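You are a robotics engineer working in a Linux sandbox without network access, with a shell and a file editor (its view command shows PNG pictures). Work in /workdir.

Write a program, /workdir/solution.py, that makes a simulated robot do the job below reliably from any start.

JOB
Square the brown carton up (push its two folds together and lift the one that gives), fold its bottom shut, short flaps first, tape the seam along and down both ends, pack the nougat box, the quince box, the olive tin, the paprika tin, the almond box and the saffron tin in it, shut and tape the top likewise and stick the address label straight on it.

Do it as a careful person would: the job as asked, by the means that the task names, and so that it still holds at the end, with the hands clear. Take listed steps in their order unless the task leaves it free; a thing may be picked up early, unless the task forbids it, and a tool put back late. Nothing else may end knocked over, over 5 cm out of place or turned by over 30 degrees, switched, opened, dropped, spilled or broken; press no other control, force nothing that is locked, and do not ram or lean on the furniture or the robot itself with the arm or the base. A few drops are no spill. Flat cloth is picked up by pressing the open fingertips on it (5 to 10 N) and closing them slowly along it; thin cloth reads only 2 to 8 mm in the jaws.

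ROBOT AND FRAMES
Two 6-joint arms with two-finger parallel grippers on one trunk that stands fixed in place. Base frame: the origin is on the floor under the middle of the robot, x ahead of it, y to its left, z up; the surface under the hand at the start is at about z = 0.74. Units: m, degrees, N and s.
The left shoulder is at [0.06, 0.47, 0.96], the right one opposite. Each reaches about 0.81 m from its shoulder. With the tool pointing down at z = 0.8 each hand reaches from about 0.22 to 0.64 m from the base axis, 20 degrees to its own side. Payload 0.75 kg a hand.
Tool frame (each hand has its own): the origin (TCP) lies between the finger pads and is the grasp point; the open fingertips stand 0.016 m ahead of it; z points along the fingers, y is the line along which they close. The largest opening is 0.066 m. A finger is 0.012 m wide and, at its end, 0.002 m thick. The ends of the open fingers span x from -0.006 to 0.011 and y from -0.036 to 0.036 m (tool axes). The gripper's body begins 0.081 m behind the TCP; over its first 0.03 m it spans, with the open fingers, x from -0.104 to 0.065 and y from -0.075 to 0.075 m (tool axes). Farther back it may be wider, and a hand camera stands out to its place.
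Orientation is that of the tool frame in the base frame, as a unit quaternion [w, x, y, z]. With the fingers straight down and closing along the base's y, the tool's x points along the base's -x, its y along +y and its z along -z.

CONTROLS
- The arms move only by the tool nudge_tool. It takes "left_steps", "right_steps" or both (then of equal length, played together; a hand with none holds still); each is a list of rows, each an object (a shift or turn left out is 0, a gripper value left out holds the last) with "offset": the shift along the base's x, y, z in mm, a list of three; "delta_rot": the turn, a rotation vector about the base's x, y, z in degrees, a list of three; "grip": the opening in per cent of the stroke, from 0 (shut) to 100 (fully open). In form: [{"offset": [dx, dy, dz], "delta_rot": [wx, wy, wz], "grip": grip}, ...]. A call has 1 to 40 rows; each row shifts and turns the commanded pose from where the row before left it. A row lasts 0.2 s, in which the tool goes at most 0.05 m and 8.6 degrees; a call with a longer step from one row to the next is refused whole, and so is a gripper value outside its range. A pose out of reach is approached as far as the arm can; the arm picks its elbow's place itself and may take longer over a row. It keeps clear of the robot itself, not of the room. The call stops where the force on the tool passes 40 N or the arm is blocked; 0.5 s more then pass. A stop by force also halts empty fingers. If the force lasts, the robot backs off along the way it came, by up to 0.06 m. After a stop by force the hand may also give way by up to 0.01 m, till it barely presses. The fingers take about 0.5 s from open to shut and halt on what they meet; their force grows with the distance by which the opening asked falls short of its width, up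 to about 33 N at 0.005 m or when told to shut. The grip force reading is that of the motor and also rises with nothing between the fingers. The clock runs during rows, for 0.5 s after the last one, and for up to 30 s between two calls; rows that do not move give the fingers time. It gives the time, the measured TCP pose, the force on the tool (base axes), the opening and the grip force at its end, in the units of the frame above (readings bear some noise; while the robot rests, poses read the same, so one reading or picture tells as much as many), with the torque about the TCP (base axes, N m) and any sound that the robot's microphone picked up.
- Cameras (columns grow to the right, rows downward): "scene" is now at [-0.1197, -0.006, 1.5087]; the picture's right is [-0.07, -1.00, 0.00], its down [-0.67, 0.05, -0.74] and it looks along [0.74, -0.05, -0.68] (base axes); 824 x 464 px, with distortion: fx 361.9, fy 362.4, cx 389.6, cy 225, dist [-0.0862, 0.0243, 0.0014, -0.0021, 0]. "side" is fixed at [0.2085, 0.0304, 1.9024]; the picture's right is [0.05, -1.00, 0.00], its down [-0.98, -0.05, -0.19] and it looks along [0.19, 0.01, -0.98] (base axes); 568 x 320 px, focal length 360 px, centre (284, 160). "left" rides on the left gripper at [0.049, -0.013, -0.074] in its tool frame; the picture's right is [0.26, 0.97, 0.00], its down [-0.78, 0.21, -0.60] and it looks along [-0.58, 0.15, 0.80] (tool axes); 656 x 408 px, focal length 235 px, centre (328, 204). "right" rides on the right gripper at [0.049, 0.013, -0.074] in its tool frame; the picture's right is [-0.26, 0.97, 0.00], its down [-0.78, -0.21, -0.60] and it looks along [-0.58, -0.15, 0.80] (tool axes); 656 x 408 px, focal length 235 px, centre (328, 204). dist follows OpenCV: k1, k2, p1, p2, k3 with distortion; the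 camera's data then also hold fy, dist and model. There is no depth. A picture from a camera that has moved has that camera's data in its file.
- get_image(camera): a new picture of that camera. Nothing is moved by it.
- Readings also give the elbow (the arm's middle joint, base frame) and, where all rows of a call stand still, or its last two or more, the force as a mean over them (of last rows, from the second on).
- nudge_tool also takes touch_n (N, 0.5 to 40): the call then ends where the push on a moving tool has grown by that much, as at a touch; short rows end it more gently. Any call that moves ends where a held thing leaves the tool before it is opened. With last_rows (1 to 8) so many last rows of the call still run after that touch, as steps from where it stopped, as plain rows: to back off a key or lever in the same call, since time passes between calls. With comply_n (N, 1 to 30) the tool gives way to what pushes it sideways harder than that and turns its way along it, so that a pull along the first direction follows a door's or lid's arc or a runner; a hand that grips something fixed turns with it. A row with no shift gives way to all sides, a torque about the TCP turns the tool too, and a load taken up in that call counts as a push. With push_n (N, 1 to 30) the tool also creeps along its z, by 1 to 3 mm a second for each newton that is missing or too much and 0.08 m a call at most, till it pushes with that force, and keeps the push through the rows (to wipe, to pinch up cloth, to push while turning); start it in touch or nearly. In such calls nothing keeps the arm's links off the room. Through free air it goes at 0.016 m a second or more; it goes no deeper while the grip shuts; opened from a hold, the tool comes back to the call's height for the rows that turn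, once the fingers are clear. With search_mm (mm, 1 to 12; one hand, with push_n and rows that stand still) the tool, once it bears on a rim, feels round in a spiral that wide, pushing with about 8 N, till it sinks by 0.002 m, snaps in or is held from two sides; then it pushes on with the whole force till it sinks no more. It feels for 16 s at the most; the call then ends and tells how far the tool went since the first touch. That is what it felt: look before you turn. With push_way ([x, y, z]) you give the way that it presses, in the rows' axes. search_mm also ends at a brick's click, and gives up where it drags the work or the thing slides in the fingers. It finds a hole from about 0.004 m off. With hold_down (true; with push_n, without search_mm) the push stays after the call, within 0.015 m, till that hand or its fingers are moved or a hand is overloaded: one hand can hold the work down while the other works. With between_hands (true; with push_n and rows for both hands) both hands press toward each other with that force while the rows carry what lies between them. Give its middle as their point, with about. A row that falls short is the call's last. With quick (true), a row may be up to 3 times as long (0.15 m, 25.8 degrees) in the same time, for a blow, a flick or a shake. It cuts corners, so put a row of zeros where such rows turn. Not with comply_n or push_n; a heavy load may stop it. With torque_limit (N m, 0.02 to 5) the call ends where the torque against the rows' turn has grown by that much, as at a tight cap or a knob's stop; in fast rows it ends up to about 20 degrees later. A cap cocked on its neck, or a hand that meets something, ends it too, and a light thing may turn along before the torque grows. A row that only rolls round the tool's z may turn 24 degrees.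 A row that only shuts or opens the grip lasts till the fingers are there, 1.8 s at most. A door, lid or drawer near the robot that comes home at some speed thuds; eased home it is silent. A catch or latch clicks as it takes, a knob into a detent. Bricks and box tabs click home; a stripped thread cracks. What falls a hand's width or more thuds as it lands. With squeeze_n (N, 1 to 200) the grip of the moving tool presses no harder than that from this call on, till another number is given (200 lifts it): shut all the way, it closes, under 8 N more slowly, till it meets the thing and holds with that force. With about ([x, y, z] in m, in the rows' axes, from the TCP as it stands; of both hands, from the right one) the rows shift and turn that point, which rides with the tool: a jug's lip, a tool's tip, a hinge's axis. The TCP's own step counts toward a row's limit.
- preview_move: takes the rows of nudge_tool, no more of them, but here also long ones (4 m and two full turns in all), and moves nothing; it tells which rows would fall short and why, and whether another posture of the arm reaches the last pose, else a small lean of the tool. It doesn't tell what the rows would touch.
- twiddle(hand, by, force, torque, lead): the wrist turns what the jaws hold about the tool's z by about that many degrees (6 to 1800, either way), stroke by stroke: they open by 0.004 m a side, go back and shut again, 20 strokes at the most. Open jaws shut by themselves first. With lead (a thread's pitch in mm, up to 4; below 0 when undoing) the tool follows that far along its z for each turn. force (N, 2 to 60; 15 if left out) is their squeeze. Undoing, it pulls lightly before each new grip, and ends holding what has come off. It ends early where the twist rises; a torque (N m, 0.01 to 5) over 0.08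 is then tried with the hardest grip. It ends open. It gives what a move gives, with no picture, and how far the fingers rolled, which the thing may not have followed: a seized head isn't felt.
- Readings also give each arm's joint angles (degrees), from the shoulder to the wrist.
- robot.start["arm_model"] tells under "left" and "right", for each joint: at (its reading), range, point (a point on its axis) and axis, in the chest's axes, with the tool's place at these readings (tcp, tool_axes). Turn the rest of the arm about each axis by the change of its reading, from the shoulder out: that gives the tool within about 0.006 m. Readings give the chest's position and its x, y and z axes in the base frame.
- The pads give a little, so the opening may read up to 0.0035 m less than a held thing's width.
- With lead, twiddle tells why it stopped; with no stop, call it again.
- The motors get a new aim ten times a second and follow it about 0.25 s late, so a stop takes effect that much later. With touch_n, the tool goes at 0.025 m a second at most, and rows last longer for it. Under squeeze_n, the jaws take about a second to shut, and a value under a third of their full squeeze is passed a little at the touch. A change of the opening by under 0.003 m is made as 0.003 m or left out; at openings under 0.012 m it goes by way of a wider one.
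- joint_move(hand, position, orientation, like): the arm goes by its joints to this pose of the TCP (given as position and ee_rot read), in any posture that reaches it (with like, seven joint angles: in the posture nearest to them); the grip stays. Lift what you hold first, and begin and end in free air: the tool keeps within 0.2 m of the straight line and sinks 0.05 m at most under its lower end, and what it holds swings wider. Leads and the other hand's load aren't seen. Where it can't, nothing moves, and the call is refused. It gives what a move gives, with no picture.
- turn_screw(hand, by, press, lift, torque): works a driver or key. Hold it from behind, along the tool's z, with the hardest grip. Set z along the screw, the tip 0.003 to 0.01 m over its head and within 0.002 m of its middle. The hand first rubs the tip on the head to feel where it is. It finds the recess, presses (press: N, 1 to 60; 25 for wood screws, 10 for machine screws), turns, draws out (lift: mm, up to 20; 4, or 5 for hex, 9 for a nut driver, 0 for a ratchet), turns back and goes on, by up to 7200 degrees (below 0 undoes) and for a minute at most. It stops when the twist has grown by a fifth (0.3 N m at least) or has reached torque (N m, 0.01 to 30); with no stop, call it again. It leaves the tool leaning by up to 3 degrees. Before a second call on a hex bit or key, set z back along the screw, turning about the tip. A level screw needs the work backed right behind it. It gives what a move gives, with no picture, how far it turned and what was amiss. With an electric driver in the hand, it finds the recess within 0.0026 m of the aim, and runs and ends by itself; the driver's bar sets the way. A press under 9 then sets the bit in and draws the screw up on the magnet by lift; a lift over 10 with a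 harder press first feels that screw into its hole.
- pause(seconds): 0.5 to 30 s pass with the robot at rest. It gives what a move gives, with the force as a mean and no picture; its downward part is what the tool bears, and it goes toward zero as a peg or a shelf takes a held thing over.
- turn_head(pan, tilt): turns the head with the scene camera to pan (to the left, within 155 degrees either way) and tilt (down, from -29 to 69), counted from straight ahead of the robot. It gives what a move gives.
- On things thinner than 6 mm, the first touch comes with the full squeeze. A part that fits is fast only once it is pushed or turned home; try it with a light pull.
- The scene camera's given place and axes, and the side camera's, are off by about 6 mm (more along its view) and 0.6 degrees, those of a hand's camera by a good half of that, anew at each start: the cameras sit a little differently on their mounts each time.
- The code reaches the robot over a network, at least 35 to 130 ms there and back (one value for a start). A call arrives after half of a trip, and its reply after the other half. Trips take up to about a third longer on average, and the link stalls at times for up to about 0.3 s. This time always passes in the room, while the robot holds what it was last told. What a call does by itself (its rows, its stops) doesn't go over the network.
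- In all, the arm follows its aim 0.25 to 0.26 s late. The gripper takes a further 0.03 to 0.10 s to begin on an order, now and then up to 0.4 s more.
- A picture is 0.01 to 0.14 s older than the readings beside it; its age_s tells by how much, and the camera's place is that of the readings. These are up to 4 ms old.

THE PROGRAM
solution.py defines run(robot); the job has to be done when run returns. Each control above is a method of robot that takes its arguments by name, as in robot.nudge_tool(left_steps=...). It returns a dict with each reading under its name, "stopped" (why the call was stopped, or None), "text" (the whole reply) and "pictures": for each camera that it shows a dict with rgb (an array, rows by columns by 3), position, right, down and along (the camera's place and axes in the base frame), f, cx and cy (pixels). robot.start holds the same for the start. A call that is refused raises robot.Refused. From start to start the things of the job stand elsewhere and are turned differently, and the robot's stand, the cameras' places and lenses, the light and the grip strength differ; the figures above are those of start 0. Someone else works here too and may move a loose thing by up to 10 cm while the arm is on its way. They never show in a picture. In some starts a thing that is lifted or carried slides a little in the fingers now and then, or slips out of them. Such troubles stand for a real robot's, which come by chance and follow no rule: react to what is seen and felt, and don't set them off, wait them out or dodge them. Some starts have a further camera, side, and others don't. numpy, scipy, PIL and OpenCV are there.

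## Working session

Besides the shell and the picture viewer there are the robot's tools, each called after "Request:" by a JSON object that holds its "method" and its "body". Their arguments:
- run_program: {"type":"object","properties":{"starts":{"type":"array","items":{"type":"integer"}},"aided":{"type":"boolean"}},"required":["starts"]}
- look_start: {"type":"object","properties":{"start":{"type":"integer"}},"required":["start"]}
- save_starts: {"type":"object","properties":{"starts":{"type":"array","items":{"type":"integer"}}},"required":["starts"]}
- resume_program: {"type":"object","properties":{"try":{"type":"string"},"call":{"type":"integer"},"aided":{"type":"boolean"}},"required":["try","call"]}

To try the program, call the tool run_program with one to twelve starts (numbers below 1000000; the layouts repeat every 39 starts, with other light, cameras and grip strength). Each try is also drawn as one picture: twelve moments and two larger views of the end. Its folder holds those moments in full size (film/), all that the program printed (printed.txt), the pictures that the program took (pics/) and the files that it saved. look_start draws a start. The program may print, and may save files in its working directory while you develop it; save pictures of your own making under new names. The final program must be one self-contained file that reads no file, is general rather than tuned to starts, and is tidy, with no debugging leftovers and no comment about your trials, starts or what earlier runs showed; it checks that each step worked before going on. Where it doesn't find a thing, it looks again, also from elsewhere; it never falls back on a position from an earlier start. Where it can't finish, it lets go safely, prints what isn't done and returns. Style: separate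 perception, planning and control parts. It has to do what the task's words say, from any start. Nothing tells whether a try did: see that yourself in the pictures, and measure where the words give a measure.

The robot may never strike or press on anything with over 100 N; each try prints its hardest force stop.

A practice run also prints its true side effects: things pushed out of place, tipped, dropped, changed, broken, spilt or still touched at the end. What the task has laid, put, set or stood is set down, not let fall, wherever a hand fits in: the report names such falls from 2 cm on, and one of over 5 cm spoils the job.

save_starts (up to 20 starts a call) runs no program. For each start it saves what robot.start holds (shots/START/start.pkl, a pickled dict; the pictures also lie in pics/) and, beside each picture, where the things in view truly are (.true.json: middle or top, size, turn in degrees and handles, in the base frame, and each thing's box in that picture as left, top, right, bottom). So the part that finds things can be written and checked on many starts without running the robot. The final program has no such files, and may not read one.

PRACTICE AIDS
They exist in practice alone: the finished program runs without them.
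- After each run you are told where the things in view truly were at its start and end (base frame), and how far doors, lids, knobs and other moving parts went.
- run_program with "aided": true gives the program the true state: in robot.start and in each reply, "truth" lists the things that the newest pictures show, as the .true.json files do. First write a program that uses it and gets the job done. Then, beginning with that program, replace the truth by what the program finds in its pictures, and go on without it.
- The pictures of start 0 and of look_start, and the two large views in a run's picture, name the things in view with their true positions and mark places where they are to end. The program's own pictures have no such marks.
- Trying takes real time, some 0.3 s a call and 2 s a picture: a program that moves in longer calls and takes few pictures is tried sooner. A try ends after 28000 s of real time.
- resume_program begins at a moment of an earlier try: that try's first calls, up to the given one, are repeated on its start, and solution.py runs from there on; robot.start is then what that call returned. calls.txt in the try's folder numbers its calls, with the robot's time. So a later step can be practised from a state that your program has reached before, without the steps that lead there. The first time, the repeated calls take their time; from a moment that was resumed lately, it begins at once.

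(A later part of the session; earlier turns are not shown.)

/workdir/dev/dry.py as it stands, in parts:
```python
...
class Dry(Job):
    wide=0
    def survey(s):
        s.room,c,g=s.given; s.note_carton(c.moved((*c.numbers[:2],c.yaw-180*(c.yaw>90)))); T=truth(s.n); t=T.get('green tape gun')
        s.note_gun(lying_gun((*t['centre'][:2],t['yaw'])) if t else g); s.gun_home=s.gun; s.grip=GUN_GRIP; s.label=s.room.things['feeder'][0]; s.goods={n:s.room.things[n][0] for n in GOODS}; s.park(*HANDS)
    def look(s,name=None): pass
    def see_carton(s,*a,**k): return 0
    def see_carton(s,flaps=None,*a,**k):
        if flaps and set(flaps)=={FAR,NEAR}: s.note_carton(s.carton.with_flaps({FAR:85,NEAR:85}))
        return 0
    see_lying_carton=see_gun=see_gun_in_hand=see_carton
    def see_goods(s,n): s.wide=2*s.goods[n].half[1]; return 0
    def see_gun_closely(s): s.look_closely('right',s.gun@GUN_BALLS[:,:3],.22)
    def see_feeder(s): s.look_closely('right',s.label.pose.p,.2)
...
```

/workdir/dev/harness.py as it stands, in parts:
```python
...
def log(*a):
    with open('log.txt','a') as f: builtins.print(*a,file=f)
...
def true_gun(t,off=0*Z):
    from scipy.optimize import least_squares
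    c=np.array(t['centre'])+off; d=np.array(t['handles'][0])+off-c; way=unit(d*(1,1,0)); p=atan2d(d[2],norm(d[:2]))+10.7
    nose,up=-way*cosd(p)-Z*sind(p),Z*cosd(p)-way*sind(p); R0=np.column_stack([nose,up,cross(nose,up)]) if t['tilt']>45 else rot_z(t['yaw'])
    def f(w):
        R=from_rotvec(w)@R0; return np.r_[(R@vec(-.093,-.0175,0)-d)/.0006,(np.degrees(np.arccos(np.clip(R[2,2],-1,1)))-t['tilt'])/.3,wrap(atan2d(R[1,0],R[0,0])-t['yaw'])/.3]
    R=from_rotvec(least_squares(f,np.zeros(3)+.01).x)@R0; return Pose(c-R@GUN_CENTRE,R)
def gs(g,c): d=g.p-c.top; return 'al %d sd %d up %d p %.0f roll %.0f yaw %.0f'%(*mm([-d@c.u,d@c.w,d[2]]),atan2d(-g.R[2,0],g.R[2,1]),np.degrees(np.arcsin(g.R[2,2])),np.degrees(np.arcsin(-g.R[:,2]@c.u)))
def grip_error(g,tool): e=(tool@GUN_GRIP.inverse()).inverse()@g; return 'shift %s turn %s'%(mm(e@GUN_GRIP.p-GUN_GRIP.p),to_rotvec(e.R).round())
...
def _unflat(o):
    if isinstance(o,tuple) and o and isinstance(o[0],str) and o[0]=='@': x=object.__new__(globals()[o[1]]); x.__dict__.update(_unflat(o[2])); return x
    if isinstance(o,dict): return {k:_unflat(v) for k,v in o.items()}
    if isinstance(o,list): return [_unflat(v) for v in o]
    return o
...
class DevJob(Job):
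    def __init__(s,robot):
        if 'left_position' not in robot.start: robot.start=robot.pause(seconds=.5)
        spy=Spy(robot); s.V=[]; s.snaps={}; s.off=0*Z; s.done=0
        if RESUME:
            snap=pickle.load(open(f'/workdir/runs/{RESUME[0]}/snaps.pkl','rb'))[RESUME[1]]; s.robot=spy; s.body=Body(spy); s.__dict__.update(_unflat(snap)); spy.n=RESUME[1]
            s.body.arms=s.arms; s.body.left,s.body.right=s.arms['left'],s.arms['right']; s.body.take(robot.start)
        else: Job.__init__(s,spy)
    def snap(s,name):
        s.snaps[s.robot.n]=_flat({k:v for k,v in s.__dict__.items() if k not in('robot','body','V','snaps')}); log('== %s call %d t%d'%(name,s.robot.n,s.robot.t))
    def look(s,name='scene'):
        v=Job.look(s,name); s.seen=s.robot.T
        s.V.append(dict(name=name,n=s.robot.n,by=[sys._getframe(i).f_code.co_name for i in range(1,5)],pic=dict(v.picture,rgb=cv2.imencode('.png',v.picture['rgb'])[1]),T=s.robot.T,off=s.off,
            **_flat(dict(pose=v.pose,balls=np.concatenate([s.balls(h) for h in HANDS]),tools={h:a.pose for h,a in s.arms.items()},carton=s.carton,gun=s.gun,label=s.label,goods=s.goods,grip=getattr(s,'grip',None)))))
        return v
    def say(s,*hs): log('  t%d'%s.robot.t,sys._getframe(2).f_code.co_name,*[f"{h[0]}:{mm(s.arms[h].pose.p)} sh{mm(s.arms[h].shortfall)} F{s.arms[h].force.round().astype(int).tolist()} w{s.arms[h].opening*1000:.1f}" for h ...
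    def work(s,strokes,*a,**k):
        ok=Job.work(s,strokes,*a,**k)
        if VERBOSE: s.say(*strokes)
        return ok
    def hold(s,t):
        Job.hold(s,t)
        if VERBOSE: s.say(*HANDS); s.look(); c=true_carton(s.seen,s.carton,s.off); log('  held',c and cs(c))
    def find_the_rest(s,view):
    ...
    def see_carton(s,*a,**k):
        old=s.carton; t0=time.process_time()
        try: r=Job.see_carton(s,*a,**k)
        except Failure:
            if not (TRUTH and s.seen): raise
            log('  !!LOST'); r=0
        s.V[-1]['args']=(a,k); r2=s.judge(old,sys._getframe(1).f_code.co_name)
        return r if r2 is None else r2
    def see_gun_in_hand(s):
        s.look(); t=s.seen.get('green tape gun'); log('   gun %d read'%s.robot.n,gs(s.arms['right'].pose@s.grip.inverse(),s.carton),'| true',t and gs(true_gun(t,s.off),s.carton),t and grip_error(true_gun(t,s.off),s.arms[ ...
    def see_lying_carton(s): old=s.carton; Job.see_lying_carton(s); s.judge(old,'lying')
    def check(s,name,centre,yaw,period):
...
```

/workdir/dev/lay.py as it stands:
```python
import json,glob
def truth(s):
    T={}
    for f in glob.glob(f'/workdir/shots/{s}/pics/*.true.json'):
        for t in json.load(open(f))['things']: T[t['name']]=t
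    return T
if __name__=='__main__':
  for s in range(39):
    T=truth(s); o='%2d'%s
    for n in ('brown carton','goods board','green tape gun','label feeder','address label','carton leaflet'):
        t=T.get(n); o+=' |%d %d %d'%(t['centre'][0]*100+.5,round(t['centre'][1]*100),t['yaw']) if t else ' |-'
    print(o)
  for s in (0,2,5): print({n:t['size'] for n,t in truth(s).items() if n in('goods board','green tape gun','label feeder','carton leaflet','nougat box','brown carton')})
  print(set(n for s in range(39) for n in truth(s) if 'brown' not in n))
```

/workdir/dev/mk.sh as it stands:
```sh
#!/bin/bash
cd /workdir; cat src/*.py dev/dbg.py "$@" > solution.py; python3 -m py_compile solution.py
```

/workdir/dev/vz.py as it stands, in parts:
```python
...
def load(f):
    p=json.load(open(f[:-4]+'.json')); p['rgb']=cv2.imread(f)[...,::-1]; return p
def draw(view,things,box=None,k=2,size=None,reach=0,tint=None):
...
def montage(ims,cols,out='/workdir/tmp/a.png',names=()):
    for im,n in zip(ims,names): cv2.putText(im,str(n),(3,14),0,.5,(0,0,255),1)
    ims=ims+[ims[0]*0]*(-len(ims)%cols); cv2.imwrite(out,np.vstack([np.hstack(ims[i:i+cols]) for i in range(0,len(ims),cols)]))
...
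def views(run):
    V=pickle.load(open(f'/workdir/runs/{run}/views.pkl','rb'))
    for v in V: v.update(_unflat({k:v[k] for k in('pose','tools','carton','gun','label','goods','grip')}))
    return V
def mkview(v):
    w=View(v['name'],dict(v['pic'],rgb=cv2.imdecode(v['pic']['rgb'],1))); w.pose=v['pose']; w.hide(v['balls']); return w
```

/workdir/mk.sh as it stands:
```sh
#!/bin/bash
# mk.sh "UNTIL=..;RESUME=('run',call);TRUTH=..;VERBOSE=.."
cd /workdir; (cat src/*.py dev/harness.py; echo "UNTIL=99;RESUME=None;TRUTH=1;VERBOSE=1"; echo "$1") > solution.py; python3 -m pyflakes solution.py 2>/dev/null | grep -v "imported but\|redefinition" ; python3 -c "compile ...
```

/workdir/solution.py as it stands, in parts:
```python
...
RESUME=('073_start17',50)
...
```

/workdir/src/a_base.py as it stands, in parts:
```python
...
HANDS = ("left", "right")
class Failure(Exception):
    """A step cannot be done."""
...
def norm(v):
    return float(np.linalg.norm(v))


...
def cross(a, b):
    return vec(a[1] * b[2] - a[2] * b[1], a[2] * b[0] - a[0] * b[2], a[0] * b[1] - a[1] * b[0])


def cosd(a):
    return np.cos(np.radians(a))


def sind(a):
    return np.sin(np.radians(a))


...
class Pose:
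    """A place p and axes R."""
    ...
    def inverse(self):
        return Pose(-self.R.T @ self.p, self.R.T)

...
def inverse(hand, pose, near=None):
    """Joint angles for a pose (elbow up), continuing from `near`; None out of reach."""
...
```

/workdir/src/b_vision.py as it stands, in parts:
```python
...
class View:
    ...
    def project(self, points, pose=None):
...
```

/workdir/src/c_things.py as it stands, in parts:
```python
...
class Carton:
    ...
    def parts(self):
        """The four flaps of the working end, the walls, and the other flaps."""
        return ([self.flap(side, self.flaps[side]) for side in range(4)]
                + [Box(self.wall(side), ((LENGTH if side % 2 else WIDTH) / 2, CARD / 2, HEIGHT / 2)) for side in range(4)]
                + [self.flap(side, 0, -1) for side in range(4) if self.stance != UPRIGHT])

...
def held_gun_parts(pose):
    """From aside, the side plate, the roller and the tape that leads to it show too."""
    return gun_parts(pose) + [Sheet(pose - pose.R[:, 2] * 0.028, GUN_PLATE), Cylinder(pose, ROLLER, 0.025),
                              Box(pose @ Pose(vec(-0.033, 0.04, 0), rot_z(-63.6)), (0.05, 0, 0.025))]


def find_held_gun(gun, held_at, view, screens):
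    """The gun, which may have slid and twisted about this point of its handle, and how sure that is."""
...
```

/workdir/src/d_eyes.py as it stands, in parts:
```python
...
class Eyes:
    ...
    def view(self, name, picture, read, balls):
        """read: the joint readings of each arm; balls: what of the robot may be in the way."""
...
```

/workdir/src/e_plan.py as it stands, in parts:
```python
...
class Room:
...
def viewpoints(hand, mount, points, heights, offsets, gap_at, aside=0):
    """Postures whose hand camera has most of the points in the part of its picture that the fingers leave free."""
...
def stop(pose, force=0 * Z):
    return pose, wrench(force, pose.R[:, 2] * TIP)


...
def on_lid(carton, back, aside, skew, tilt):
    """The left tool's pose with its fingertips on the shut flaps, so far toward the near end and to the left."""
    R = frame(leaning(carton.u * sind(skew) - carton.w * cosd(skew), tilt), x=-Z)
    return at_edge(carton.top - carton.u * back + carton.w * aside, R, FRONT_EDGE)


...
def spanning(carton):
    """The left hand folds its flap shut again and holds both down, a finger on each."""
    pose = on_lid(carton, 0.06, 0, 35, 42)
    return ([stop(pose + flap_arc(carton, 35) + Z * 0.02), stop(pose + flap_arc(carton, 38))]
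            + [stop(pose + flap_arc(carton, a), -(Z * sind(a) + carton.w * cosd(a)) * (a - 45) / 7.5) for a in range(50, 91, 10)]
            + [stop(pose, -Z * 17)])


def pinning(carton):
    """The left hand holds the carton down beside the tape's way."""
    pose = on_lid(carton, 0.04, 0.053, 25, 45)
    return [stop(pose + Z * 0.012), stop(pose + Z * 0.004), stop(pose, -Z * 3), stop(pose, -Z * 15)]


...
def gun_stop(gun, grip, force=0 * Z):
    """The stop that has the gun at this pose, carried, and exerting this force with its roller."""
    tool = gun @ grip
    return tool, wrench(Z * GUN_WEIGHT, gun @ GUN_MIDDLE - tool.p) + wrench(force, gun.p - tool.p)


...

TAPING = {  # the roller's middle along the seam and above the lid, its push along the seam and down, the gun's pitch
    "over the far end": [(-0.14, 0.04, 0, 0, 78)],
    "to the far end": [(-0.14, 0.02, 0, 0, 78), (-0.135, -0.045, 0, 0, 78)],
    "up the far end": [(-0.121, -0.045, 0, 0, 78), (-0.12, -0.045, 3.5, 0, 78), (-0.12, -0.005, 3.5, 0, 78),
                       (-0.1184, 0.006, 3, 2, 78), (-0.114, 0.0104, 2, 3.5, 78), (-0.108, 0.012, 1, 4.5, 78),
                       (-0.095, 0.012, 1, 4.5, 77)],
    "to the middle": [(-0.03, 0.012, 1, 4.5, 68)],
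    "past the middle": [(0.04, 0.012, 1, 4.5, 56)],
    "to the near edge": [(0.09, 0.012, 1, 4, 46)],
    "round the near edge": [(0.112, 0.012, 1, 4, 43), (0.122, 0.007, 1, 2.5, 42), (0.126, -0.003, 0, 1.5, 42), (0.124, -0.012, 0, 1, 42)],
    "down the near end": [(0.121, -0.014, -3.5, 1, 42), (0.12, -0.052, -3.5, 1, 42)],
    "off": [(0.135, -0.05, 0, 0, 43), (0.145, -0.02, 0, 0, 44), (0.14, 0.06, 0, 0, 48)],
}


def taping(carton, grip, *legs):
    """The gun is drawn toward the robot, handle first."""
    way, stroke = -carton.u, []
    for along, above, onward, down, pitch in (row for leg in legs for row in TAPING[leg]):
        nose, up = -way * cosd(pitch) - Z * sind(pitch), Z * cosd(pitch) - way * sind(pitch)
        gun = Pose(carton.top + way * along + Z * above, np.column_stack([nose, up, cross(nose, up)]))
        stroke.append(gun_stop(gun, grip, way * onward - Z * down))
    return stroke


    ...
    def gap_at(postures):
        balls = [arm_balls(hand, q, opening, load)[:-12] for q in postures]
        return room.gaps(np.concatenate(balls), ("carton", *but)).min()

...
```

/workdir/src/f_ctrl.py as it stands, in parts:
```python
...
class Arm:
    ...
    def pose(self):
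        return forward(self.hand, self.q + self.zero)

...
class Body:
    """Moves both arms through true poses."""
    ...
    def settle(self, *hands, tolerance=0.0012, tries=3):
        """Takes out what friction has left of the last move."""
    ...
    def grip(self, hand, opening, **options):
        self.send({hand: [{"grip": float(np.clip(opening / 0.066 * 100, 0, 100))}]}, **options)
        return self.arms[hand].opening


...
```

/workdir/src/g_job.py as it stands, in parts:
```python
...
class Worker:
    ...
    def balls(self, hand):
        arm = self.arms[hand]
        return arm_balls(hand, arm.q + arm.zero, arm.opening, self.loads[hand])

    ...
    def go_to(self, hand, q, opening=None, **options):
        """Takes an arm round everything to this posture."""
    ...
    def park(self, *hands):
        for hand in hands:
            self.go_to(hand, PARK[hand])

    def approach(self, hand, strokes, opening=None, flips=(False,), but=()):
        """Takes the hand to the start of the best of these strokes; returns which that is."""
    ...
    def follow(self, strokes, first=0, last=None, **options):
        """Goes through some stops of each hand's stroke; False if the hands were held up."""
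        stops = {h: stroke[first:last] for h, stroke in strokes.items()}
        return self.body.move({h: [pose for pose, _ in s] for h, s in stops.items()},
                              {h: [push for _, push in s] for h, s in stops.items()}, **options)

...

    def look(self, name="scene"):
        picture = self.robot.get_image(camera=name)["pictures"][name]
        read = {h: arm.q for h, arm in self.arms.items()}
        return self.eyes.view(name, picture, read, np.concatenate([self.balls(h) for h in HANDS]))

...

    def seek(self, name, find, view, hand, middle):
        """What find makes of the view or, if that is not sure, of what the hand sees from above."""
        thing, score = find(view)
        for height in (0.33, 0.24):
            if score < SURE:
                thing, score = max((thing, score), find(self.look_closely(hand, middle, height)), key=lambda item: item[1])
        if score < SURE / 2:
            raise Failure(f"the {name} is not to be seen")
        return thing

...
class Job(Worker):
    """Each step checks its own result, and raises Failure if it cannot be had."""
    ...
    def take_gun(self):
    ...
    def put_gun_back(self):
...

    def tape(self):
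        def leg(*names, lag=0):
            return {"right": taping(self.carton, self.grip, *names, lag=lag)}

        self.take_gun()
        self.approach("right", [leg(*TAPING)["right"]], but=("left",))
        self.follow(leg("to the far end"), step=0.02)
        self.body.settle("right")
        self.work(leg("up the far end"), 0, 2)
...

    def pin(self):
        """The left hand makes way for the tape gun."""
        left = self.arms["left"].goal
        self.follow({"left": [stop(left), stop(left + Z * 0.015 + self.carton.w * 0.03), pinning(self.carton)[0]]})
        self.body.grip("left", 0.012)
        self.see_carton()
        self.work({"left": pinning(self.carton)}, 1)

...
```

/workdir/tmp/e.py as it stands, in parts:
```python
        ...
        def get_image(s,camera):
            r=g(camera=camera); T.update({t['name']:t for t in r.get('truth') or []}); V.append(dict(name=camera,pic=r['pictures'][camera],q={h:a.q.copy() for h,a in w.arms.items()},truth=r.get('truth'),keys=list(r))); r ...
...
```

```bash
cd /workdir && python3 - <<'E'
import re
def sub(f,a,b,n=1):
    s=open(f).read(); assert s.count(a)>=1,(f,a); open(f,'w').write(s.replace(a,b) if n==0 else s.replace(a,b,n))
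def cut(f,a,b,new):
    s=open(f).read(); i=s.index(a); j=s.index(b,i); open(f,'w').write(s[:i]+new+s[j:])
open('dev/ed.py','w').write('''def sub(f,a,b,n=1):
    f='/workdir/'+f; s=open(f).read(); assert s.count(a)>=1,(f,a); open(f,'w').write(s.replace(a,b) if n==0 else s.replace(a,b,n))
def cut(f,a,b,new):
    f='/workdir/'+f; s=open(f).read(); i=s.index(a); j=s.index(b,i); open(f,'w').write(s[:i]+new+s[j:])
P,J,T,V,C,H,A='src/e_plan.py','src/g_job.py','src/c_things.py','src/b_vision.py','src/f_ctrl.py','dev/harness.py','src/a_base.py'
''')
P='src/e_plan.py'; J='src/g_job.py'; H='dev/harness.py'
cut(P,'TAPING = {','def taping(','''TAPING = {  # the roller's middle along the seam and above the lid, its push along the seam and down, the gun's pitch
    "over the far end": [(-0.135, 0.03, 0, 0, 62)],
    "behind the far end": [(-0.138, 0, 0, 0, 68), (-0.135, -0.042, 0, 0, 73)],
    "onto the far end": [(-0.121, -0.042, 0, 0, 73), (-0.121, -0.042, 3.5, 0, 73)],
    "up the far end": [(-0.121, -0.005, 3.5, 0, 68), (-0.119, 0.006, 3, 2, 67), (-0.1145, 0.0104, 2, 3.5, 66),
                       (-0.108, 0.012, 1, 4.5, 66), (-0.098, 0.012, 1, 4.5, 66)],
    "to the left hand": [(-0.04, 0.012, 1, 4.5, 66)],
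    "past the middle": [(0.035, 0.012, 1, 4.5, 56)],
    "to the near edge": [(0.09, 0.012, 1, 4, 46)],
    "round the near edge": [(0.11, 0.012, 1, 4, 43), (0.121, 0.007, 1, 2.5, 42), (0.126, -0.003, 0, 1.5, 42), (0.125, -0.008, 0, 0, 42)],
    "down the near end": [(0.121, -0.008, -3.5, 0, 42), (0.121, -0.048, -3.5, 1, 42)],
    "off": [(0.135, -0.046, 0, 0, 43), (0.145, -0.02, 0, 0, 44), (0.14, 0.06, 0, 0, 48)],
}


''')
sub(P,'on_lid(carton, 0.06, 0, 35, 42)','on_lid(carton, 0.072, 0, 35, 42)')
cut(J,'    def look(self','    def seek','''    def look(self, name="scene", hiding=HANDS):
        picture = self.robot.get_image(camera=name)["pictures"][name]
        read = {h: arm.q for h, arm in self.arms.items()}
        return self.eyes.view(name, picture, read, np.concatenate([self.balls(h) for h in hiding]))

    def look_closely(self, hand, points, height=0.2, offsets=(0.05, 0.12), aside=0):
        """A picture of these points by the hand's camera."""
        postures = viewpoints(hand, self.eyes.mounts[hand], np.atleast_2d(points), (height, height + 0.05), offsets,
                              self.gap_at(hand), aside)
        if not postures:
            raise Failure(f"the {hand} camera finds no place to look from")
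        self.go_to(hand, min(postures, key=lambda q: norm(q - self.arms[hand].q)), rest=1)
        return self.look(hand)

''')
cut(J,'    def see_gun_in_hand','\n\n# =====','''    def see_gun_in_hand(self, touching=0 * Z):
        """Notes how the gun has slid in the jaws; returns how far its roller is from where it should be.

        touching: the way out of the face that the roller is pressed on, which is surer than the picture.
        """
        arm = self.arms["right"]
        meant = arm.goal @ self.grip.inverse()
        gun, score = find_held_gun(arm.pose @ self.grip.inverse(), self.grip.p, self.look(hiding=("left",)), self.carton.parts())
        if score < 0.4:
            return 0
        gun = gun - touching * min((gun.p - meant.p) @ touching, 0.004)
        self.grip = gun.inverse() @ arm.pose
        return norm(gun.p - meant.p)
''')
cut(J,'    def tape(self):','    def pin(','''    def roll(self, leg, touching=None, step=0.008):
        """One leg of the tape gun's way; with touching, its end is checked by eye."""
        self.work({"right": taping(self.carton, self.grip, leg)}, step=step)
        for _ in range(0 if touching is None else 3):
            if self.see_gun_in_hand(touching) < 0.006:
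                break
            self.work({"right": taping(self.carton, self.grip, leg)}, -1)

    def lay_tape(self):
        u, free = self.carton.u, 0 * Z
        self.approach("right", [taping(self.carton, self.grip, *TAPING)], but=("left",))
        self.body.settle("right")
        self.roll("over the far end", free)
        self.roll("behind the far end", step=0.015)
        self.roll("onto the far end", u)
        self.roll("up the far end", Z)
        self.roll("to the left hand")
        self.pin()
        self.roll("past the middle", Z)
        self.roll("to the near edge", Z)
        self.roll("round the near edge", free)
        self.roll("down the near end", -u)
        self.roll("off", step=0.015)
        left = self.arms["left"].goal
        self.follow({"left": [stop(left), stop(left + Z * 0.04 + self.carton.w * 0.04)]})

    def tape(self):
        self.take_gun()
        self.lay_tape()
        c = self.carton
        self.look_closely("left", c.top + c.u * 0.109 - Z * 0.025, 0.12, (0.02, 0.05), c.u * 0.1 + c.w * 0.05)
        self.park("left")
        self.put_gun_back()
        self.park("right")
        self.see_carton()

''')
sub(H,"def look(s,name='scene'):\n        v=Job.look(s,name)","def look(s,name='scene',hiding=HANDS):\n        v=Job.look(s,name,hiding)")
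sub(H,"balls=np.concatenate([s.balls(h) for h in HANDS]),tools","balls=np.concatenate([s.balls(h) for h in hiding]),tools")
cut(H,'    def see_gun_in_hand','    def see_lying','''    def see_gun_in_hand(s,*a):
        r=Job.see_gun_in_hand(s,*a); t=s.seen.get('green tape gun'); arm=s.arms['right']; g=arm.pose@s.grip.inverse()
        if VERBOSE or not t: log('   gun %d off%d'%(s.robot.n,r*1000),gs(g,s.carton),'| true',t and gs(true_gun(t,s.off),s.carton),t and grip_error(true_gun(t,s.off),arm.pose),'w%.1f'%(arm.opening*1000))
        return r
''')
sub(H,"""            snap=pickle.load(open(f'/workdir/runs/{RESUME[0]}/snaps.pkl','rb'))[RESUME[1]]; s.robot=spy; s.body=Body(spy); s.__dict__.update(_unflat(snap)); spy.n=RESUME[1]""",
"""            C=[(_unflat(pickle.load(open(f'/workdir/runs/{r}/snaps.pkl','rb'))[n]),n) for r,n in (RESUME if isinstance(RESUME,list) else [RESUME])]; s.robot=spy; s.body=Body(spy)
            snap,spy.n=min(C,key=lambda c:abs(c[0].get('t',0)-spy.t)*.1*('t' in c[0])+sum(norm(c[0]['arms'][h].q-s.body.arms[h].q) for h in HANDS)); s.__dict__.update(snap)""")
sub(H,"    def snap(s,name):\n","    def snap(s,name):\n        s.t=s.robot.t\n")
sub(H,"if VERBOSE: s.say(*strokes)","if VERBOSE>1: s.say(*strokes)")
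sub(H,"if VERBOSE: s.say(*HANDS); s.look()","if VERBOSE>1: s.say(*HANDS); s.look()")
E
./mk.sh "UNTIL=6;RESUME=[('073_start17',89),('073_start3',85)]"; export PYTHONPATH=dev:$PYTHONPATH OMP_NUM_THREADS=1; sed -i 's/def look(s,name=None): pass/def look(s,*a,**k): pass/' dev/dry.py; python3 dev/dry.py 17;python3 dev/dry.py 3
```

```text
Traceback (most recent call last):
  File "/workdir/dev/dry.py", line 63, in <module>
    for o in (Pool().imap(one,A) if len(A)>1 else map(one,A)): print(o,flush=True)
              ^^^^^^^^^^^^^^^^^^^^^^^^^^^^^^^^^^^^^^^^^^^^^^
  File "/workdir/dev/dry.py", line 56, in one
    for name,f in j.steps(): f()
                             ~^^
  File "<string>", line 2235, in tape
  File "<string>", line 2219, in lay_tape
  File "<string>", line 2211, in roll
  File "/workdir/dev/dry.py", line 46, in see_carton
    if flaps and set(flaps)=={FAR,NEAR}: s.note_carton(s.carton.with_flaps({FAR:85,NEAR:85}))
       ^^^^^
ValueError: The truth value of an array with more than one element is ambiguous. Use a.any() or a.all()
Traceback (most recent call last):
  File "/workdir/dev/dry.py", line 63, in <module>
    for o in (Pool().imap(one,A) if len(A)>1 else map(one,A)): print(o,flush=True)
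              ^^^^^^^^^^^^^^^^^^^^^^^^^^^^^^^^^^^^^^^^^^^^^^
  File "/workdir/dev/dry.py", line 56, in one
    for name,f in j.steps(): f()
                             ~^^
  File "<string>", line 2235, in tape
  File "<string>", line 2219, in lay_tape
  File "<string>", line 2211, in roll
  File "/workdir/dev/dry.py", line 46, in see_carton
    if flaps and set(flaps)=={FAR,NEAR}: s.note_carton(s.carton.with_flaps({FAR:85,NEAR:85}))
       ^^^^^
ValueError: The truth value of an array with more than one element is ambiguous. Use a.any() or a.all()
```

```bash
cd /workdir && export PYTHONPATH=dev:$PYTHONPATH OMP_NUM_THREADS=1; sed -i 's/see_lying_carton=see_gun=see_gun_in_hand=see_carton/see_lying_carton=see_gun=see_gun_in_hand=lambda s,*a:0/' dev/dry.py; python3 dev/dry.py 17;python3 dev/dry.py 3
```

```text
17: t604 n281 cpu7 FAIL taping the top ['lay_tape', 'approach']: the right hand has no room to work stand_up r-platform -7; fold_short_flaps l-carton -28; fold_short_flaps r-carton -20; shut_long_flaps l-carton -16; shut_long_flaps go l-carton -7; take_gun r-gun -10; lay_tape r-carton -8; roll r-carton -27; roll arms -12; put_gun_back r-table -38; turn_over go l-platform -7; turn_over l-platform -16; turn_over r-carton -31; turn_over l-table -15; pack l-carton -19; pack l-table -27; shut_long_flaps r-carton -18
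3: t771 n351 cpu9  overbend l-olive tin -4; fold_short_flaps l-carton -27; fold_short_flaps r-carton -22; shut_long_flaps l-carton -16; shut_long_flaps r-carton -20; shut_long_flaps go l-carton -6; take_gun r-gun -7; lay_tape r-carton -9; roll r-carton -30; roll arms -12; put_gun_back r-table -36; turn_over go l-platform -7; turn_over l-platform -16; turn_over r-carton -33; turn_over l-table -15; splay l-carton -5; pack l-table -33; pack l-carton -19
```

Request:
{"method": "resume_program", "body": {"try": "073_start17", "call": 89, "aided": true}}

```text
start 17: the program ran to its end; ended at 380 s after 101 calls; force stops 0; side effects: none; picture: runs/076_start17/film.png
truly, at the start (base frame, m): brown carton middle [0.406, 0.068, 0.742], turned -90.0 degrees; nougat box middle [0.415, 0.449, 0.762], turned 79.0 degrees; brown carton inside top [0.363, 0.068, 0.813], turned -90.0 degrees; quince box middle [0.484, 0.383, 0.767], turned 79.0 degrees; olive tin middle [0.503, 0.485, 0.765], turned 79.0 degrees; paprika tin middle [0.56, 0.358, 0.77], turned 79.0 degrees; almond box middle [0.582, 0.469, 0.768], turned 79.0 degrees; saffron tin middle [0.634, 0.401, 0.762], turned 79.0 degrees; address label middle [0.437, -0.415, 0.815], turned -90.0 degrees; brown carton back bottom flap middle [0.322, -0.072, 0.751], turned to 0.0 degrees (shut 90.0, open 0.0); brown carton front bottom flap middle [0.322, 0.068, 0.742], turned to 0.0 degrees (shut 90.0, open 0.0); brown carton left bottom flap middle [0.326, 0.103, 0.748], turned to 0.0 degrees (shut 90.0, open 0.0); brown carton back wall middle [0.405, -0.072, 0.751], turned to 178.0 degrees (shut 90.0, open 0.0); brown carton left wall middle [0.406, 0.103, 0.748], turned to 2.0 degrees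 (shut 90.0, open 0.0); goods board middle [0.513, 0.43, 0.745], turned 79.0 degrees; brown carton back top flap middle [0.489, -0.072, 0.751], turned to 0.0 degrees (shut 90.0, open 0.0)
truly, at the end (base frame, m): brown carton middle [0.38, -0.019, 0.859], turned -146.0 degrees; nougat box middle [0.415, 0.449, 0.762], turned 79.0 degrees; brown carton inside top [0.419, -0.079, 0.901], turned -146.0 degrees; quince box middle [0.484, 0.383, 0.767], turned 79.0 degrees; olive tin middle [0.503, 0.485, 0.765], turned 79.0 degrees; paprika tin middle [0.56, 0.358, 0.77], turned 79.0 degrees; almond box middle [0.582, 0.469, 0.768], turned 79.0 degrees; saffron tin middle [0.634, 0.401, 0.762], turned 79.0 degrees; address label middle [0.437, -0.415, 0.815], turned -90.0 degrees; label feeder middle [0.475, -0.415, 0.777], turned -90.0 degrees; brown carton right bottom flap middle [0.358, -0.121, 0.904], turned to 89.4 degrees (shut 90.0, open 0.0); brown carton right wall middle [0.328, -0.14, 0.859], turned to 87.2 degrees (shut 90.0, open 0.0); goods board middle [0.513, 0.43, 0.745], turned 79.0 degrees; brown carton back bottom flap middle [0.434, -0.113, 0.914], turned to 78.4 degrees (shut 90.0, open 0.0); brown carton back wall middle [0.454, -0.142, 0.859], turned to 92.8 degrees (shut 90.0, open 0.0); brown carton right top flap middle [0.328, -0.14, 0.779], turned to 0.0 degrees (shut 90.0, open 0.0)
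truly, parts that move: brown carton back bottom flap turns from 90 (shut) to 0 (open) degrees: 0 at the start, -8.3 to 90.4 on the way, 78.4 at the end; brown carton front bottom flap turns from 90 (shut) to 0 (open) degrees: 0 at the start, -0.2 to 90.3 on the way, 78.5 at the end; brown carton left bottom flap turns from 90 (shut) to 0 (open) degrees: 0 at the start, 0 to 141.3 on the way, 89.4 at the end; brown carton back wall turns from 90 (shut) to 0 (open) degrees: 178 at the start, 45 to 178 on the way, 92.8 at the end; brown carton left wall turns from 90 (shut) to 0 (open) degrees: 2 at the start, 2 to 135 on the way, 88.1 at the end; brown carton back top flap turns from 90 (shut) to 0 (open) degrees: 0 at the start, 0 to 1.6 on the way, 1.6 at the end; brown carton left top flap turns from 90 (shut) to 0 (open) degrees: 0 at the start, 0 to 0 on the way, 0 at the end; brown carton front top flap turns from 90 (shut) to 0 (open) degrees: 0 at the start, -0.2 to 2.5 on the way, -0.2 at the end
```

Request:
{"method": "resume_program", "body": {"try": "073_start3", "call": 85, "aided": true}}

```text
start 3: the program ran to its end; ended at 421 s after 115 calls; force stops 0; side effects: none; picture: runs/077_start3/film.png
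truly, at the start (base frame, m): brown carton middle [0.348, -0.019, 0.742], turned -118.0 degrees; nougat box middle [0.568, 0.365, 0.762], turned -76.0 degrees; brown carton inside top [0.311, 0.001, 0.813], turned -118.0 degrees; quince box middle [0.478, 0.396, 0.767], turned -76.0 degrees; olive tin middle [0.503, 0.295, 0.765], turned -76.0 degrees; paprika tin middle [0.398, 0.386, 0.77], turned -76.0 degrees; almond box middle [0.425, 0.276, 0.768], turned -76.0 degrees; saffron tin middle [0.35, 0.316, 0.762], turned -76.0 degrees; address label middle [0.33, -0.521, 0.815], turned -75.0 degrees; goods board middle [0.471, 0.341, 0.745], turned -76.0 degrees; brown carton left wall middle [0.364, 0.012, 0.748], turned to 2.0 degrees (shut 90.0, open 0.0); brown carton left top flap middle [0.435, -0.026, 0.748], turned to 0.0 degrees (shut 90.0, open 0.0); brown carton front top flap middle [0.421, -0.059, 0.742], turned to 0.0 degrees (shut 90.0, open 0.0); brown carton back wall middle [0.281, -0.142, 0.751], turned to 178.0 degrees (shut 90.0, open 0.0); brown carton left bottom flap middle [0.294, 0.05, 0.748], turned to 0.0 degrees (shut 90.0, open 0.0); brown carton front bottom flap middle [0.274, 0.021, 0.742], turned to 0.0 degrees (shut 90.0, open 0.0)
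truly, at the end (base frame, m): brown carton middle [0.333, 0.037, 0.79], turned 25.0 degrees; nougat box middle [0.568, 0.365, 0.762], turned -76.0 degrees; brown carton inside top [0.363, -0.028, 0.748], turned 25.0 degrees; quince box middle [0.478, 0.396, 0.767], turned -76.0 degrees; olive tin middle [0.503, 0.295, 0.765], turned -76.0 degrees; paprika tin middle [0.398, 0.386, 0.77], turned -76.0 degrees; almond box middle [0.425, 0.276, 0.768], turned -76.0 degrees; saffron tin middle [0.35, 0.316, 0.762], turned -76.0 degrees; address label middle [0.33, -0.521, 0.815], turned -75.0 degrees; label feeder middle [0.367, -0.51, 0.777], turned -75.0 degrees; green tape gun middle [0.376, -0.315, 0.769], turned 14.0 degrees; goods board middle [0.471, 0.341, 0.745], turned -76.0 degrees; brown carton back top flap middle [0.398, -0.09, 0.874], turned to 0.7 degrees (shut 90.0, open 0.0); brown carton left top flap middle [0.269, -0.072, 0.87], turned to -0.0 degrees (shut 90.0, open 0.0)
truly, parts that move: brown carton left wall turns from 90 (shut) to 0 (open) degrees: 2 at the start, 2 to 135 on the way, 87.7 at the end; brown carton left top flap turns from 90 (shut) to 0 (open) degrees: 0 at the start, 0 to 0 on the way, -0 at the end; brown carton front top flap turns from 90 (shut) to 0 (open) degrees: 0 at the start, 0 to 1.5 on the way, 1 at the end; brown carton back wall turns from 90 (shut) to 0 (open) degrees: 178 at the start, 45 to 178 on the way, 92.3 at the end; brown carton left bottom flap turns from 90 (shut) to 0 (open) degrees: 0 at the start, 0 to 141.1 on the way, 90 at the end; brown carton front bottom flap turns from 90 (shut) to 0 (open) degrees: 0 at the start, -0.6 to 90.4 on the way, 90.3 at the end; brown carton back top flap turns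 from 90 (shut) to 0 (open) degrees: 0 at the start, -0.1 to 1.3 on the way, 0.7 at the end; brown carton back bottom flap turns from 90 (shut) to 0 (open) degrees: 0 at the start, -7.7 to 90.4 on the way, 90.3 at the end
```

```bash
cd /workdir; cat runs/076_start17/log.txt | cut -c1-220; echo; cat runs/077_start3/log.txt | cut -c1-220
```

```text
== folding the bottom shut call 89 t184
  line_up 92 on [394, 1] y-90 c87.5 [0, 0, 0, 0] d [2, -1] -0.7 -0.5
  fold_short_flaps 104 on [392, -2] y-90 c87.2 [87, 2, 85, -3] !!VISION on [392, -3] y-90 c86.6 [5, 2, 85, -3]
  line_up 106 on [392, -2] y90 c87.2 [85, 0, 87, 1] d [0, -1] -0.7 0.0
  shift_to 113 on [360, -73] y33 c87.4 [85, -2, 84, 1] d [-2, -1] -0.8 0.6
  line_up 116 on [360, -73] y33 c87.4 [85, 0, 84, 1] d [-2, -1] -0.9 0.8
  <lambda> 121 on [354, -69] y32 c88.2 [90, 45, 90, 90] d [0, -3] -2.4 2.6
  shut_long_flaps 128 on [355, -71] y32 c88.1 [90, 90, 90, 90] d [-2, 1] -1.2 1.3
== taping the bottom call 128 t273
   gun 144 off30 al -147 sd -26 up 19 p 60 roll 7 yaw 2 | true al -132 sd -20 up 26 p 64 roll 17 yaw 4 shift [13, 1, -34] turn [ -4. -17.  -2.] w21.6
   gun 146 off0 al -134 sd 0 up 27 p 62 roll 0 yaw -0 | true al -119 sd 3 up 36 p 66 roll 10 yaw 2 shift [12, 1, -34] turn [ -3. -18.  -2.] w21.6
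   gun 149 off0 al -122 sd -3 up -43 p 73 roll -0 yaw 0 | true al -119 sd 1 up -32 p 73 roll 10 yaw 2 shift [13, 1, -34] turn [ -3. -18.   1.] w21.6
   gun 151 off33 al -111 sd -31 up 12 p 62 roll 9 yaw -2 | true al -86 sd 8 up 14 p 69 roll 8 yaw 5 shift [13, 2, -33] turn [ -0. -17.   0.] w21.6
   gun 153 off0 al -92 sd -1 up 2 p 68 roll 0 yaw 0 | true al -68 sd 37 up 13 p 76 roll -0 yaw 8 shift [14, 2, -33] turn [  0. -18.   0.] w21.6
  pin 157 on [355, -67] y31 c88.1 [90, 90, 90, 79] d [-1, 0] -0.7 0.5
  !159 t317 send stopped in row 7 (right hand): the held thing left the tool; the commanded pose is now the measured one 
   gun 160 off0 al -1 sd 2 up 7 p 63 roll -0 yaw -0 | true al 52 sd 54 up -22 p 85 roll -3 yaw 26 shift [50, -2, -21] turn [ 21. -19.  -9.] w0.0
   gun 162 off0 al 92 sd 0 up 5 p 48 roll -0 yaw 0 | true al 20 sd 67 up -51 p 69 roll -18 yaw 39 shift [121, 62, -20] turn [ 37. -20.  -1.] w0.0
   gun 164 off0 al 119 sd 0 up -5 p 42 roll -1 yaw 1 | true al 20 sd 67 up -51 p 69 roll -18 yaw 39 shift [140, 96, -20] turn [ 37. -22.  -6.] w0.0
   gun 166 off0 al 106 sd -8 up -41 p 40 roll 0 yaw 1 | true al 20 sd 67 up -51 p 69 roll -18 yaw 39 shift [110, 111, -37] turn [ 37. -22.  -8.] w0.0
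  green tape gun 182 !!VISION [230, -87, -233] 78 tilt 99
  green tape gun 188  [1, 2, 0] 1 tilt 0
  tape 190 on [419, -82] y34 c87.2 [90, 89, 89, 78] d [0, -1] -1.7 0.1
== turning the carton over call 190 t379
Traceback (most recent call last):
  File "solution.py", line 2486, in run
    job.snap(steps[job.done][0]); steps[job.done][1](); job.done+=1
                                  
  File "solution.py", line 2253, in turn_over
    strokes = self.line_up(lambda: one_way(turning_over(self.carton, goal)), self.see_carton,
  File "solution.py", line 1861, in line_up
    chosen = {h: self.approach(h, strokes, openings[h], (flips or {}).get(h, (False,)), (*ways, *but))
                 
  File "solution.py", line 1850, in approach
    raise Failure(f"the {hand} hand has no room to work")
<run_path>.Failure: the left hand has no room to work

cpu 10

== folding the bottom shut call 85 t188
  line_up 88 on [391, -2] y-90 c89.1 [0, 0, 0, 0] d [1, -1] -0.1 -0.3
  fold_short_flaps 98 on [389, -3] y-91 c88.9 [85, 2, 85, -2] d [0, -1] -0.1 0.0
  line_up 100 on [390, -3] y89 c88.9 [85, 0, 85, 1] d [1, -1] -0.1 0.0
  shift_to 107 on [358, -73] y32 c88.8 [84, -2, 85, 1] d [-1, -1] -0.1 0.8
  line_up 110 on [358, -73] y32 c88.8 [85, -1, 85, 1] d [-1, -1] -0.3 1.0
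  <lambda> 116 on [358, -72] y33 c88.4 [90, 45, 90, 88] !!VISION on [359, -77] y33 c92.1 [90, 35, 90, 90]
  shut_long_flaps 121 on [355, -70] y33 c87.7 [90, 90, 90, 90] d [0, 0] -0.2 0.7
== taping the bottom call 121 t277
   gun 141 off15 al -137 sd -14 up 26 p 62 roll 3 yaw 3 | true al -134 sd -13 up 26 p 64 roll 3 yaw 2 shift [6, 2, 2] turn [ 0. -4. -1.] w21.9
   gun 143 off6 al -133 sd 1 up 36 p 62 roll 0 yaw 1 | true al -132 sd 0 up 32 p 63 roll -0 yaw -1 shift [6, 1, 3] turn [-0. -4. -2.] w21.9
   gun 145 off2 al -137 sd -1 up 29 p 62 roll -0 yaw 0 | true al -136 sd -2 up 27 p 63 roll -0 yaw -2 shift [7, 1, 3] turn [-0. -4. -1.] w21.9
   gun 148 off3 al -121 sd 2 up -44 p 73 roll -2 yaw 1 | true al -120 sd 0 up -44 p 74 roll -1 yaw -0 shift [6, 1, 2] turn [ 1. -4. -1.] w21.9
   gun 150 off3 al -101 sd -2 up 12 p 65 roll 1 yaw 1 | true al -99 sd -1 up 12 p 66 roll 1 yaw -0 shift [6, 1, 1] turn [ 1. -4. -0.] w21.7
  pin 154 on [356, -70] y33 c87.7 [90, 90, 90, 90] d [1, -1] -0.2 0.4
   gun 157 off4 al 38 sd 3 up 12 p 57 roll -1 yaw -1 | true al 38 sd 2 up 11 p 57 roll -0 yaw -2 shift [6, 1, 2] turn [-0. -4.  0.] w21.7
   gun 159 off3 al 94 sd 0 up 12 p 47 roll 1 yaw 1 | true al 92 sd -1 up 11 p 48 roll 1 yaw -1 shift [6, 1, 2] turn [-0. -4. -0.] w21.7
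   gun 161 off2 al 125 sd -1 up -10 p 43 roll 0 yaw -0 | true al 127 sd 1 up -10 p 44 roll -0 yaw -1 shift [6, 0, 2] turn [ 1. -5. -1.] w21.9
   gun 163 off7 al 121 sd -6 up -53 p 43 roll 0 yaw 2 | true al 126 sd -5 up -49 p 45 roll 1 yaw 2 shift [5, 1, 2] turn [ 1. -7. -3.] w22.2
   gun 165 off3 al 121 sd -3 up -48 p 42 roll 1 yaw 1 | true al 127 sd -1 up -48 p 44 roll 1 yaw 0 shift [5, 1, 2] turn [ 2. -7. -4.] w22.3
  green tape gun 180  [1, 0, 0] 0 tilt 0
  tape 182 on [356, -68] y32 c87.7 [90, 90, 90, 90] d [0, -1] -0.2 0.5
== turning the carton over call 182 t368
  line_up 187 on [354, -69] y32 c87.7 [90, 90, 90, 90] d [0, -1] 0.0 0.8
  turn_over 200 up [374, -27] y27 c87.8 [3, 1, 0, 1] !!VISION up [378, -27] y25 c92.2 [3, 1, -2, 4]
== end call 200 t421
cpu 9
```

```bash
cd /workdir && export PYTHONPATH=dev:$PYTHONPATH OMP_NUM_THREADS=1; sed -n '128,146p' runs/076_start17/calls.txt | cut -c1-260; cat > tmp/v1.py <<'E'
from vz import *
V=views('076_start17'); ims=[]; N=[]
for v in V:
    if v['n'] in (144,149,153) :
        w=mkview(v); g=true_gun(v['T']['green tape gun'],v['off']); ims.append(draw(w,[held_gun_parts(g)],size=(420,420))); N.append(v['n'])
V=views('077_start3')
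for v in V:
    if v['n'] in (182,) : w=mkview(v); uv=w.project(v['carton'].top); ims.append(draw(w,[],np.r_[uv-65,uv+65]+(0,15,0,15),size=(420,420))); N.append(v['n'])
    if 165<v['n']<172 and v['name']=='left': w=mkview(v); ims.append(draw(w,[],(120,0,528,408),size=(420,420))); N.append(v['n'])
    if v['n'] in (200,) : w=mkview(v); uv=w.project(v['carton'].top); ims.append(draw(w,[],np.r_[uv-65,uv+65],size=(420,420))); N.append(v['n'])
montage(ims,3,names=N)
E
python3 tmp/v1.py
```

```text
128 273.9 s get_image
129 278.9 s nudge_tool
130 280.1 s joint_move
131 282.9 s nudge_tool
132 283.0 s get_image
133 283.2 s get_image
134 284.2 s nudge_tool
135 285.4 s nudge_tool
136 286.2 s nudge_tool
137 287.2 s nudge_tool
138 289.0 s nudge_tool
139 291.6 s nudge_tool
140 292.9 s joint_move
141 296.1 s nudge_tool
142 296.9 s nudge_tool
143 297.7 s nudge_tool
144 297.8 s get_image
145 299.3 s nudge_tool
146 299.3 s get_image
```

View /workdir/tmp/a.png

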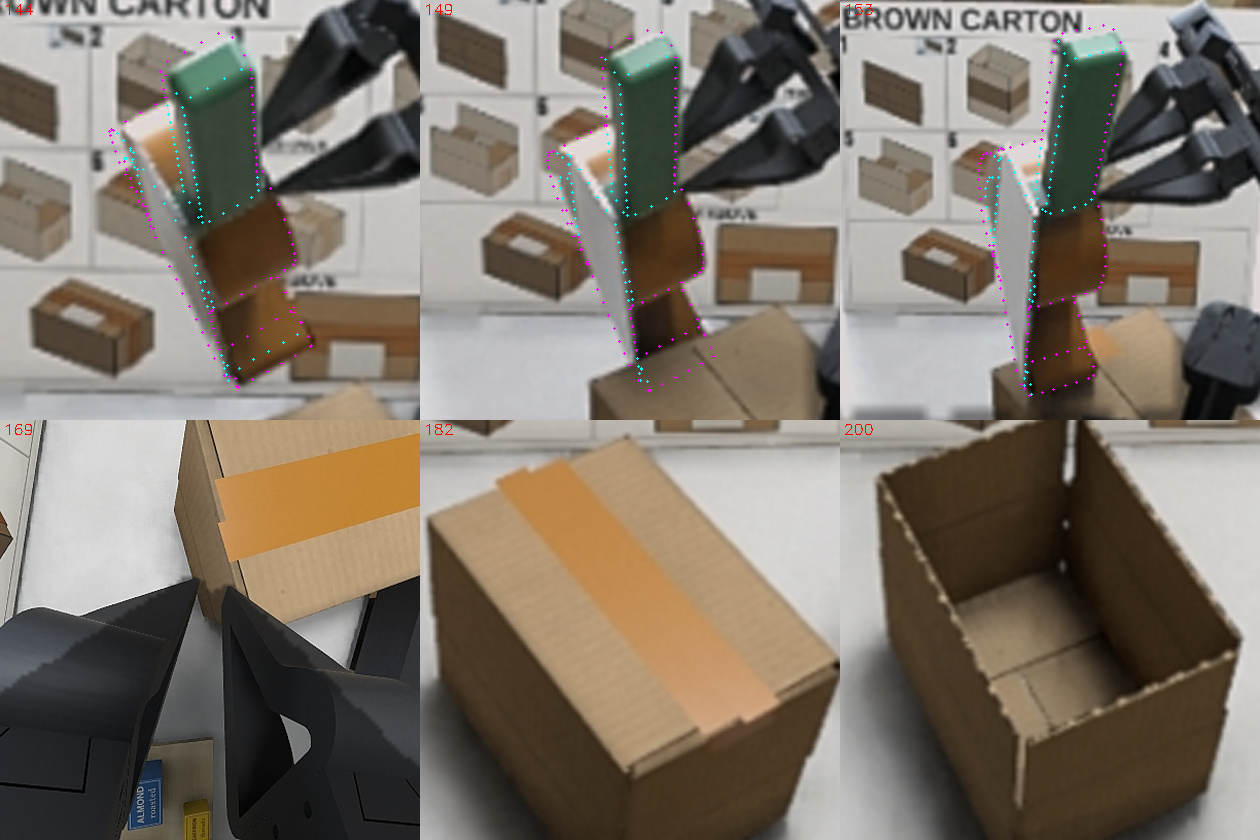

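```bash
cd /workdir && cat > tmp/exp2.py <<'E'
def _exp(s):
    arm=s.arms['right']; c=s.carton
    def tg():
        s.look(hiding=('left',)); return true_gun(s.seen['green tape gun'],s.off)
    def G(along,above,pitch):
        way=-s.carton.u; nose,up=-way*cosd(pitch)-Z*sind(pitch),Z*cosd(pitch)-way*sind(pitch)
        return gun_stop(Pose(s.carton.top+way*along+Z*above,np.column_stack([nose,up,cross(nose,up)])),s.grip)
    def rep(tag):
        g=tg(); log(tag,gs(g,s.carton),'| read',gs(arm.pose@s.grip.inverse(),s.carton),'t6 %.2f'%(arm.torque@arm.pose.R[:,2]),'dq',np.round(arm.q-arm.wanted,1),'Fu %.1f'%(arm.force@s.carton.u),'w%.1f'%(arm.opening*1000)); return g
    def fix(): s.grip=tg().inverse()@arm.pose
    def pin():
        s.approach('left',[pinning(s.carton)],.012,but=('right',)); s.work({'left':pinning(s.carton)},1)
    def unpin():
        left=s.arms['left'].goal; s.follow({'left':[stop(left),stop(left+Z*.04+c.w*.04)]})
    s.take_gun(); s.approach('right',[taping(c,s.grip,*TAPING)]); s.body.settle('right'); fix()
    for d in (.004,.009,.014):
        pin(); s.follow({'right':[G(-.135,.03,62)]}); fix(); s.work({'right':[G(-.138,0,68),G(-.135,-.04,75)]},step=.015); fix(); s.work({'right':[G(-.13,-.04,75)]}); rep('far free')
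        for a in np.arange(-.125,-.121+d+1e-4,.004): s.work({'right':[G(a,-.04,75)]}); rep('  in %d'%(a*1000))
        for z in (-.04,-.025,-.008): s.work({'right':[G(-.121+d,z,75)]}); rep('  up %d'%(z*1000))
        s.follow({'right':[G(-.135,-.008,70),G(-.135,.05,62),G(.05,.12,50)]}); unpin()
        try: s.look_closely('left',c.top+c.u*.109-Z*.025,.08,(.02,.05),c.u*.14+c.w*.07)
        except Failure as e: log(e)
        s.park('left'); s.see_carton()
    for d in (.004,.009):
        pin(); s.follow({'right':[G(.135,.04,44)]}); fix(); s.work({'right':[G(.135,-.008,42)]},step=.015); fix(); s.work({'right':[G(.13,-.008,42)]}); rep('near free')
        for a in np.arange(.125,.121-d-1e-4,-.004): s.work({'right':[G(a,-.008,42)]}); rep('  in %d'%(a*1000))
        for z in (-.008,-.028,-.048): s.work({'right':[G(.121-d,z,42)]}); rep('  down %d'%(z*1000))
        s.follow({'right':[G(.135,-.046,43),G(.145,-.02,44),G(.14,.06,48),G(0,.15,50)]}); unpin(); s.park('left'); s.see_carton()
DevJob.steps=lambda s:[None]*5+[('exp',lambda:_exp(s))]
E
./mk.sh "RESUME=('077_start3',182)
$(cat tmp/exp2.py)"
```

```text
(no output)
```

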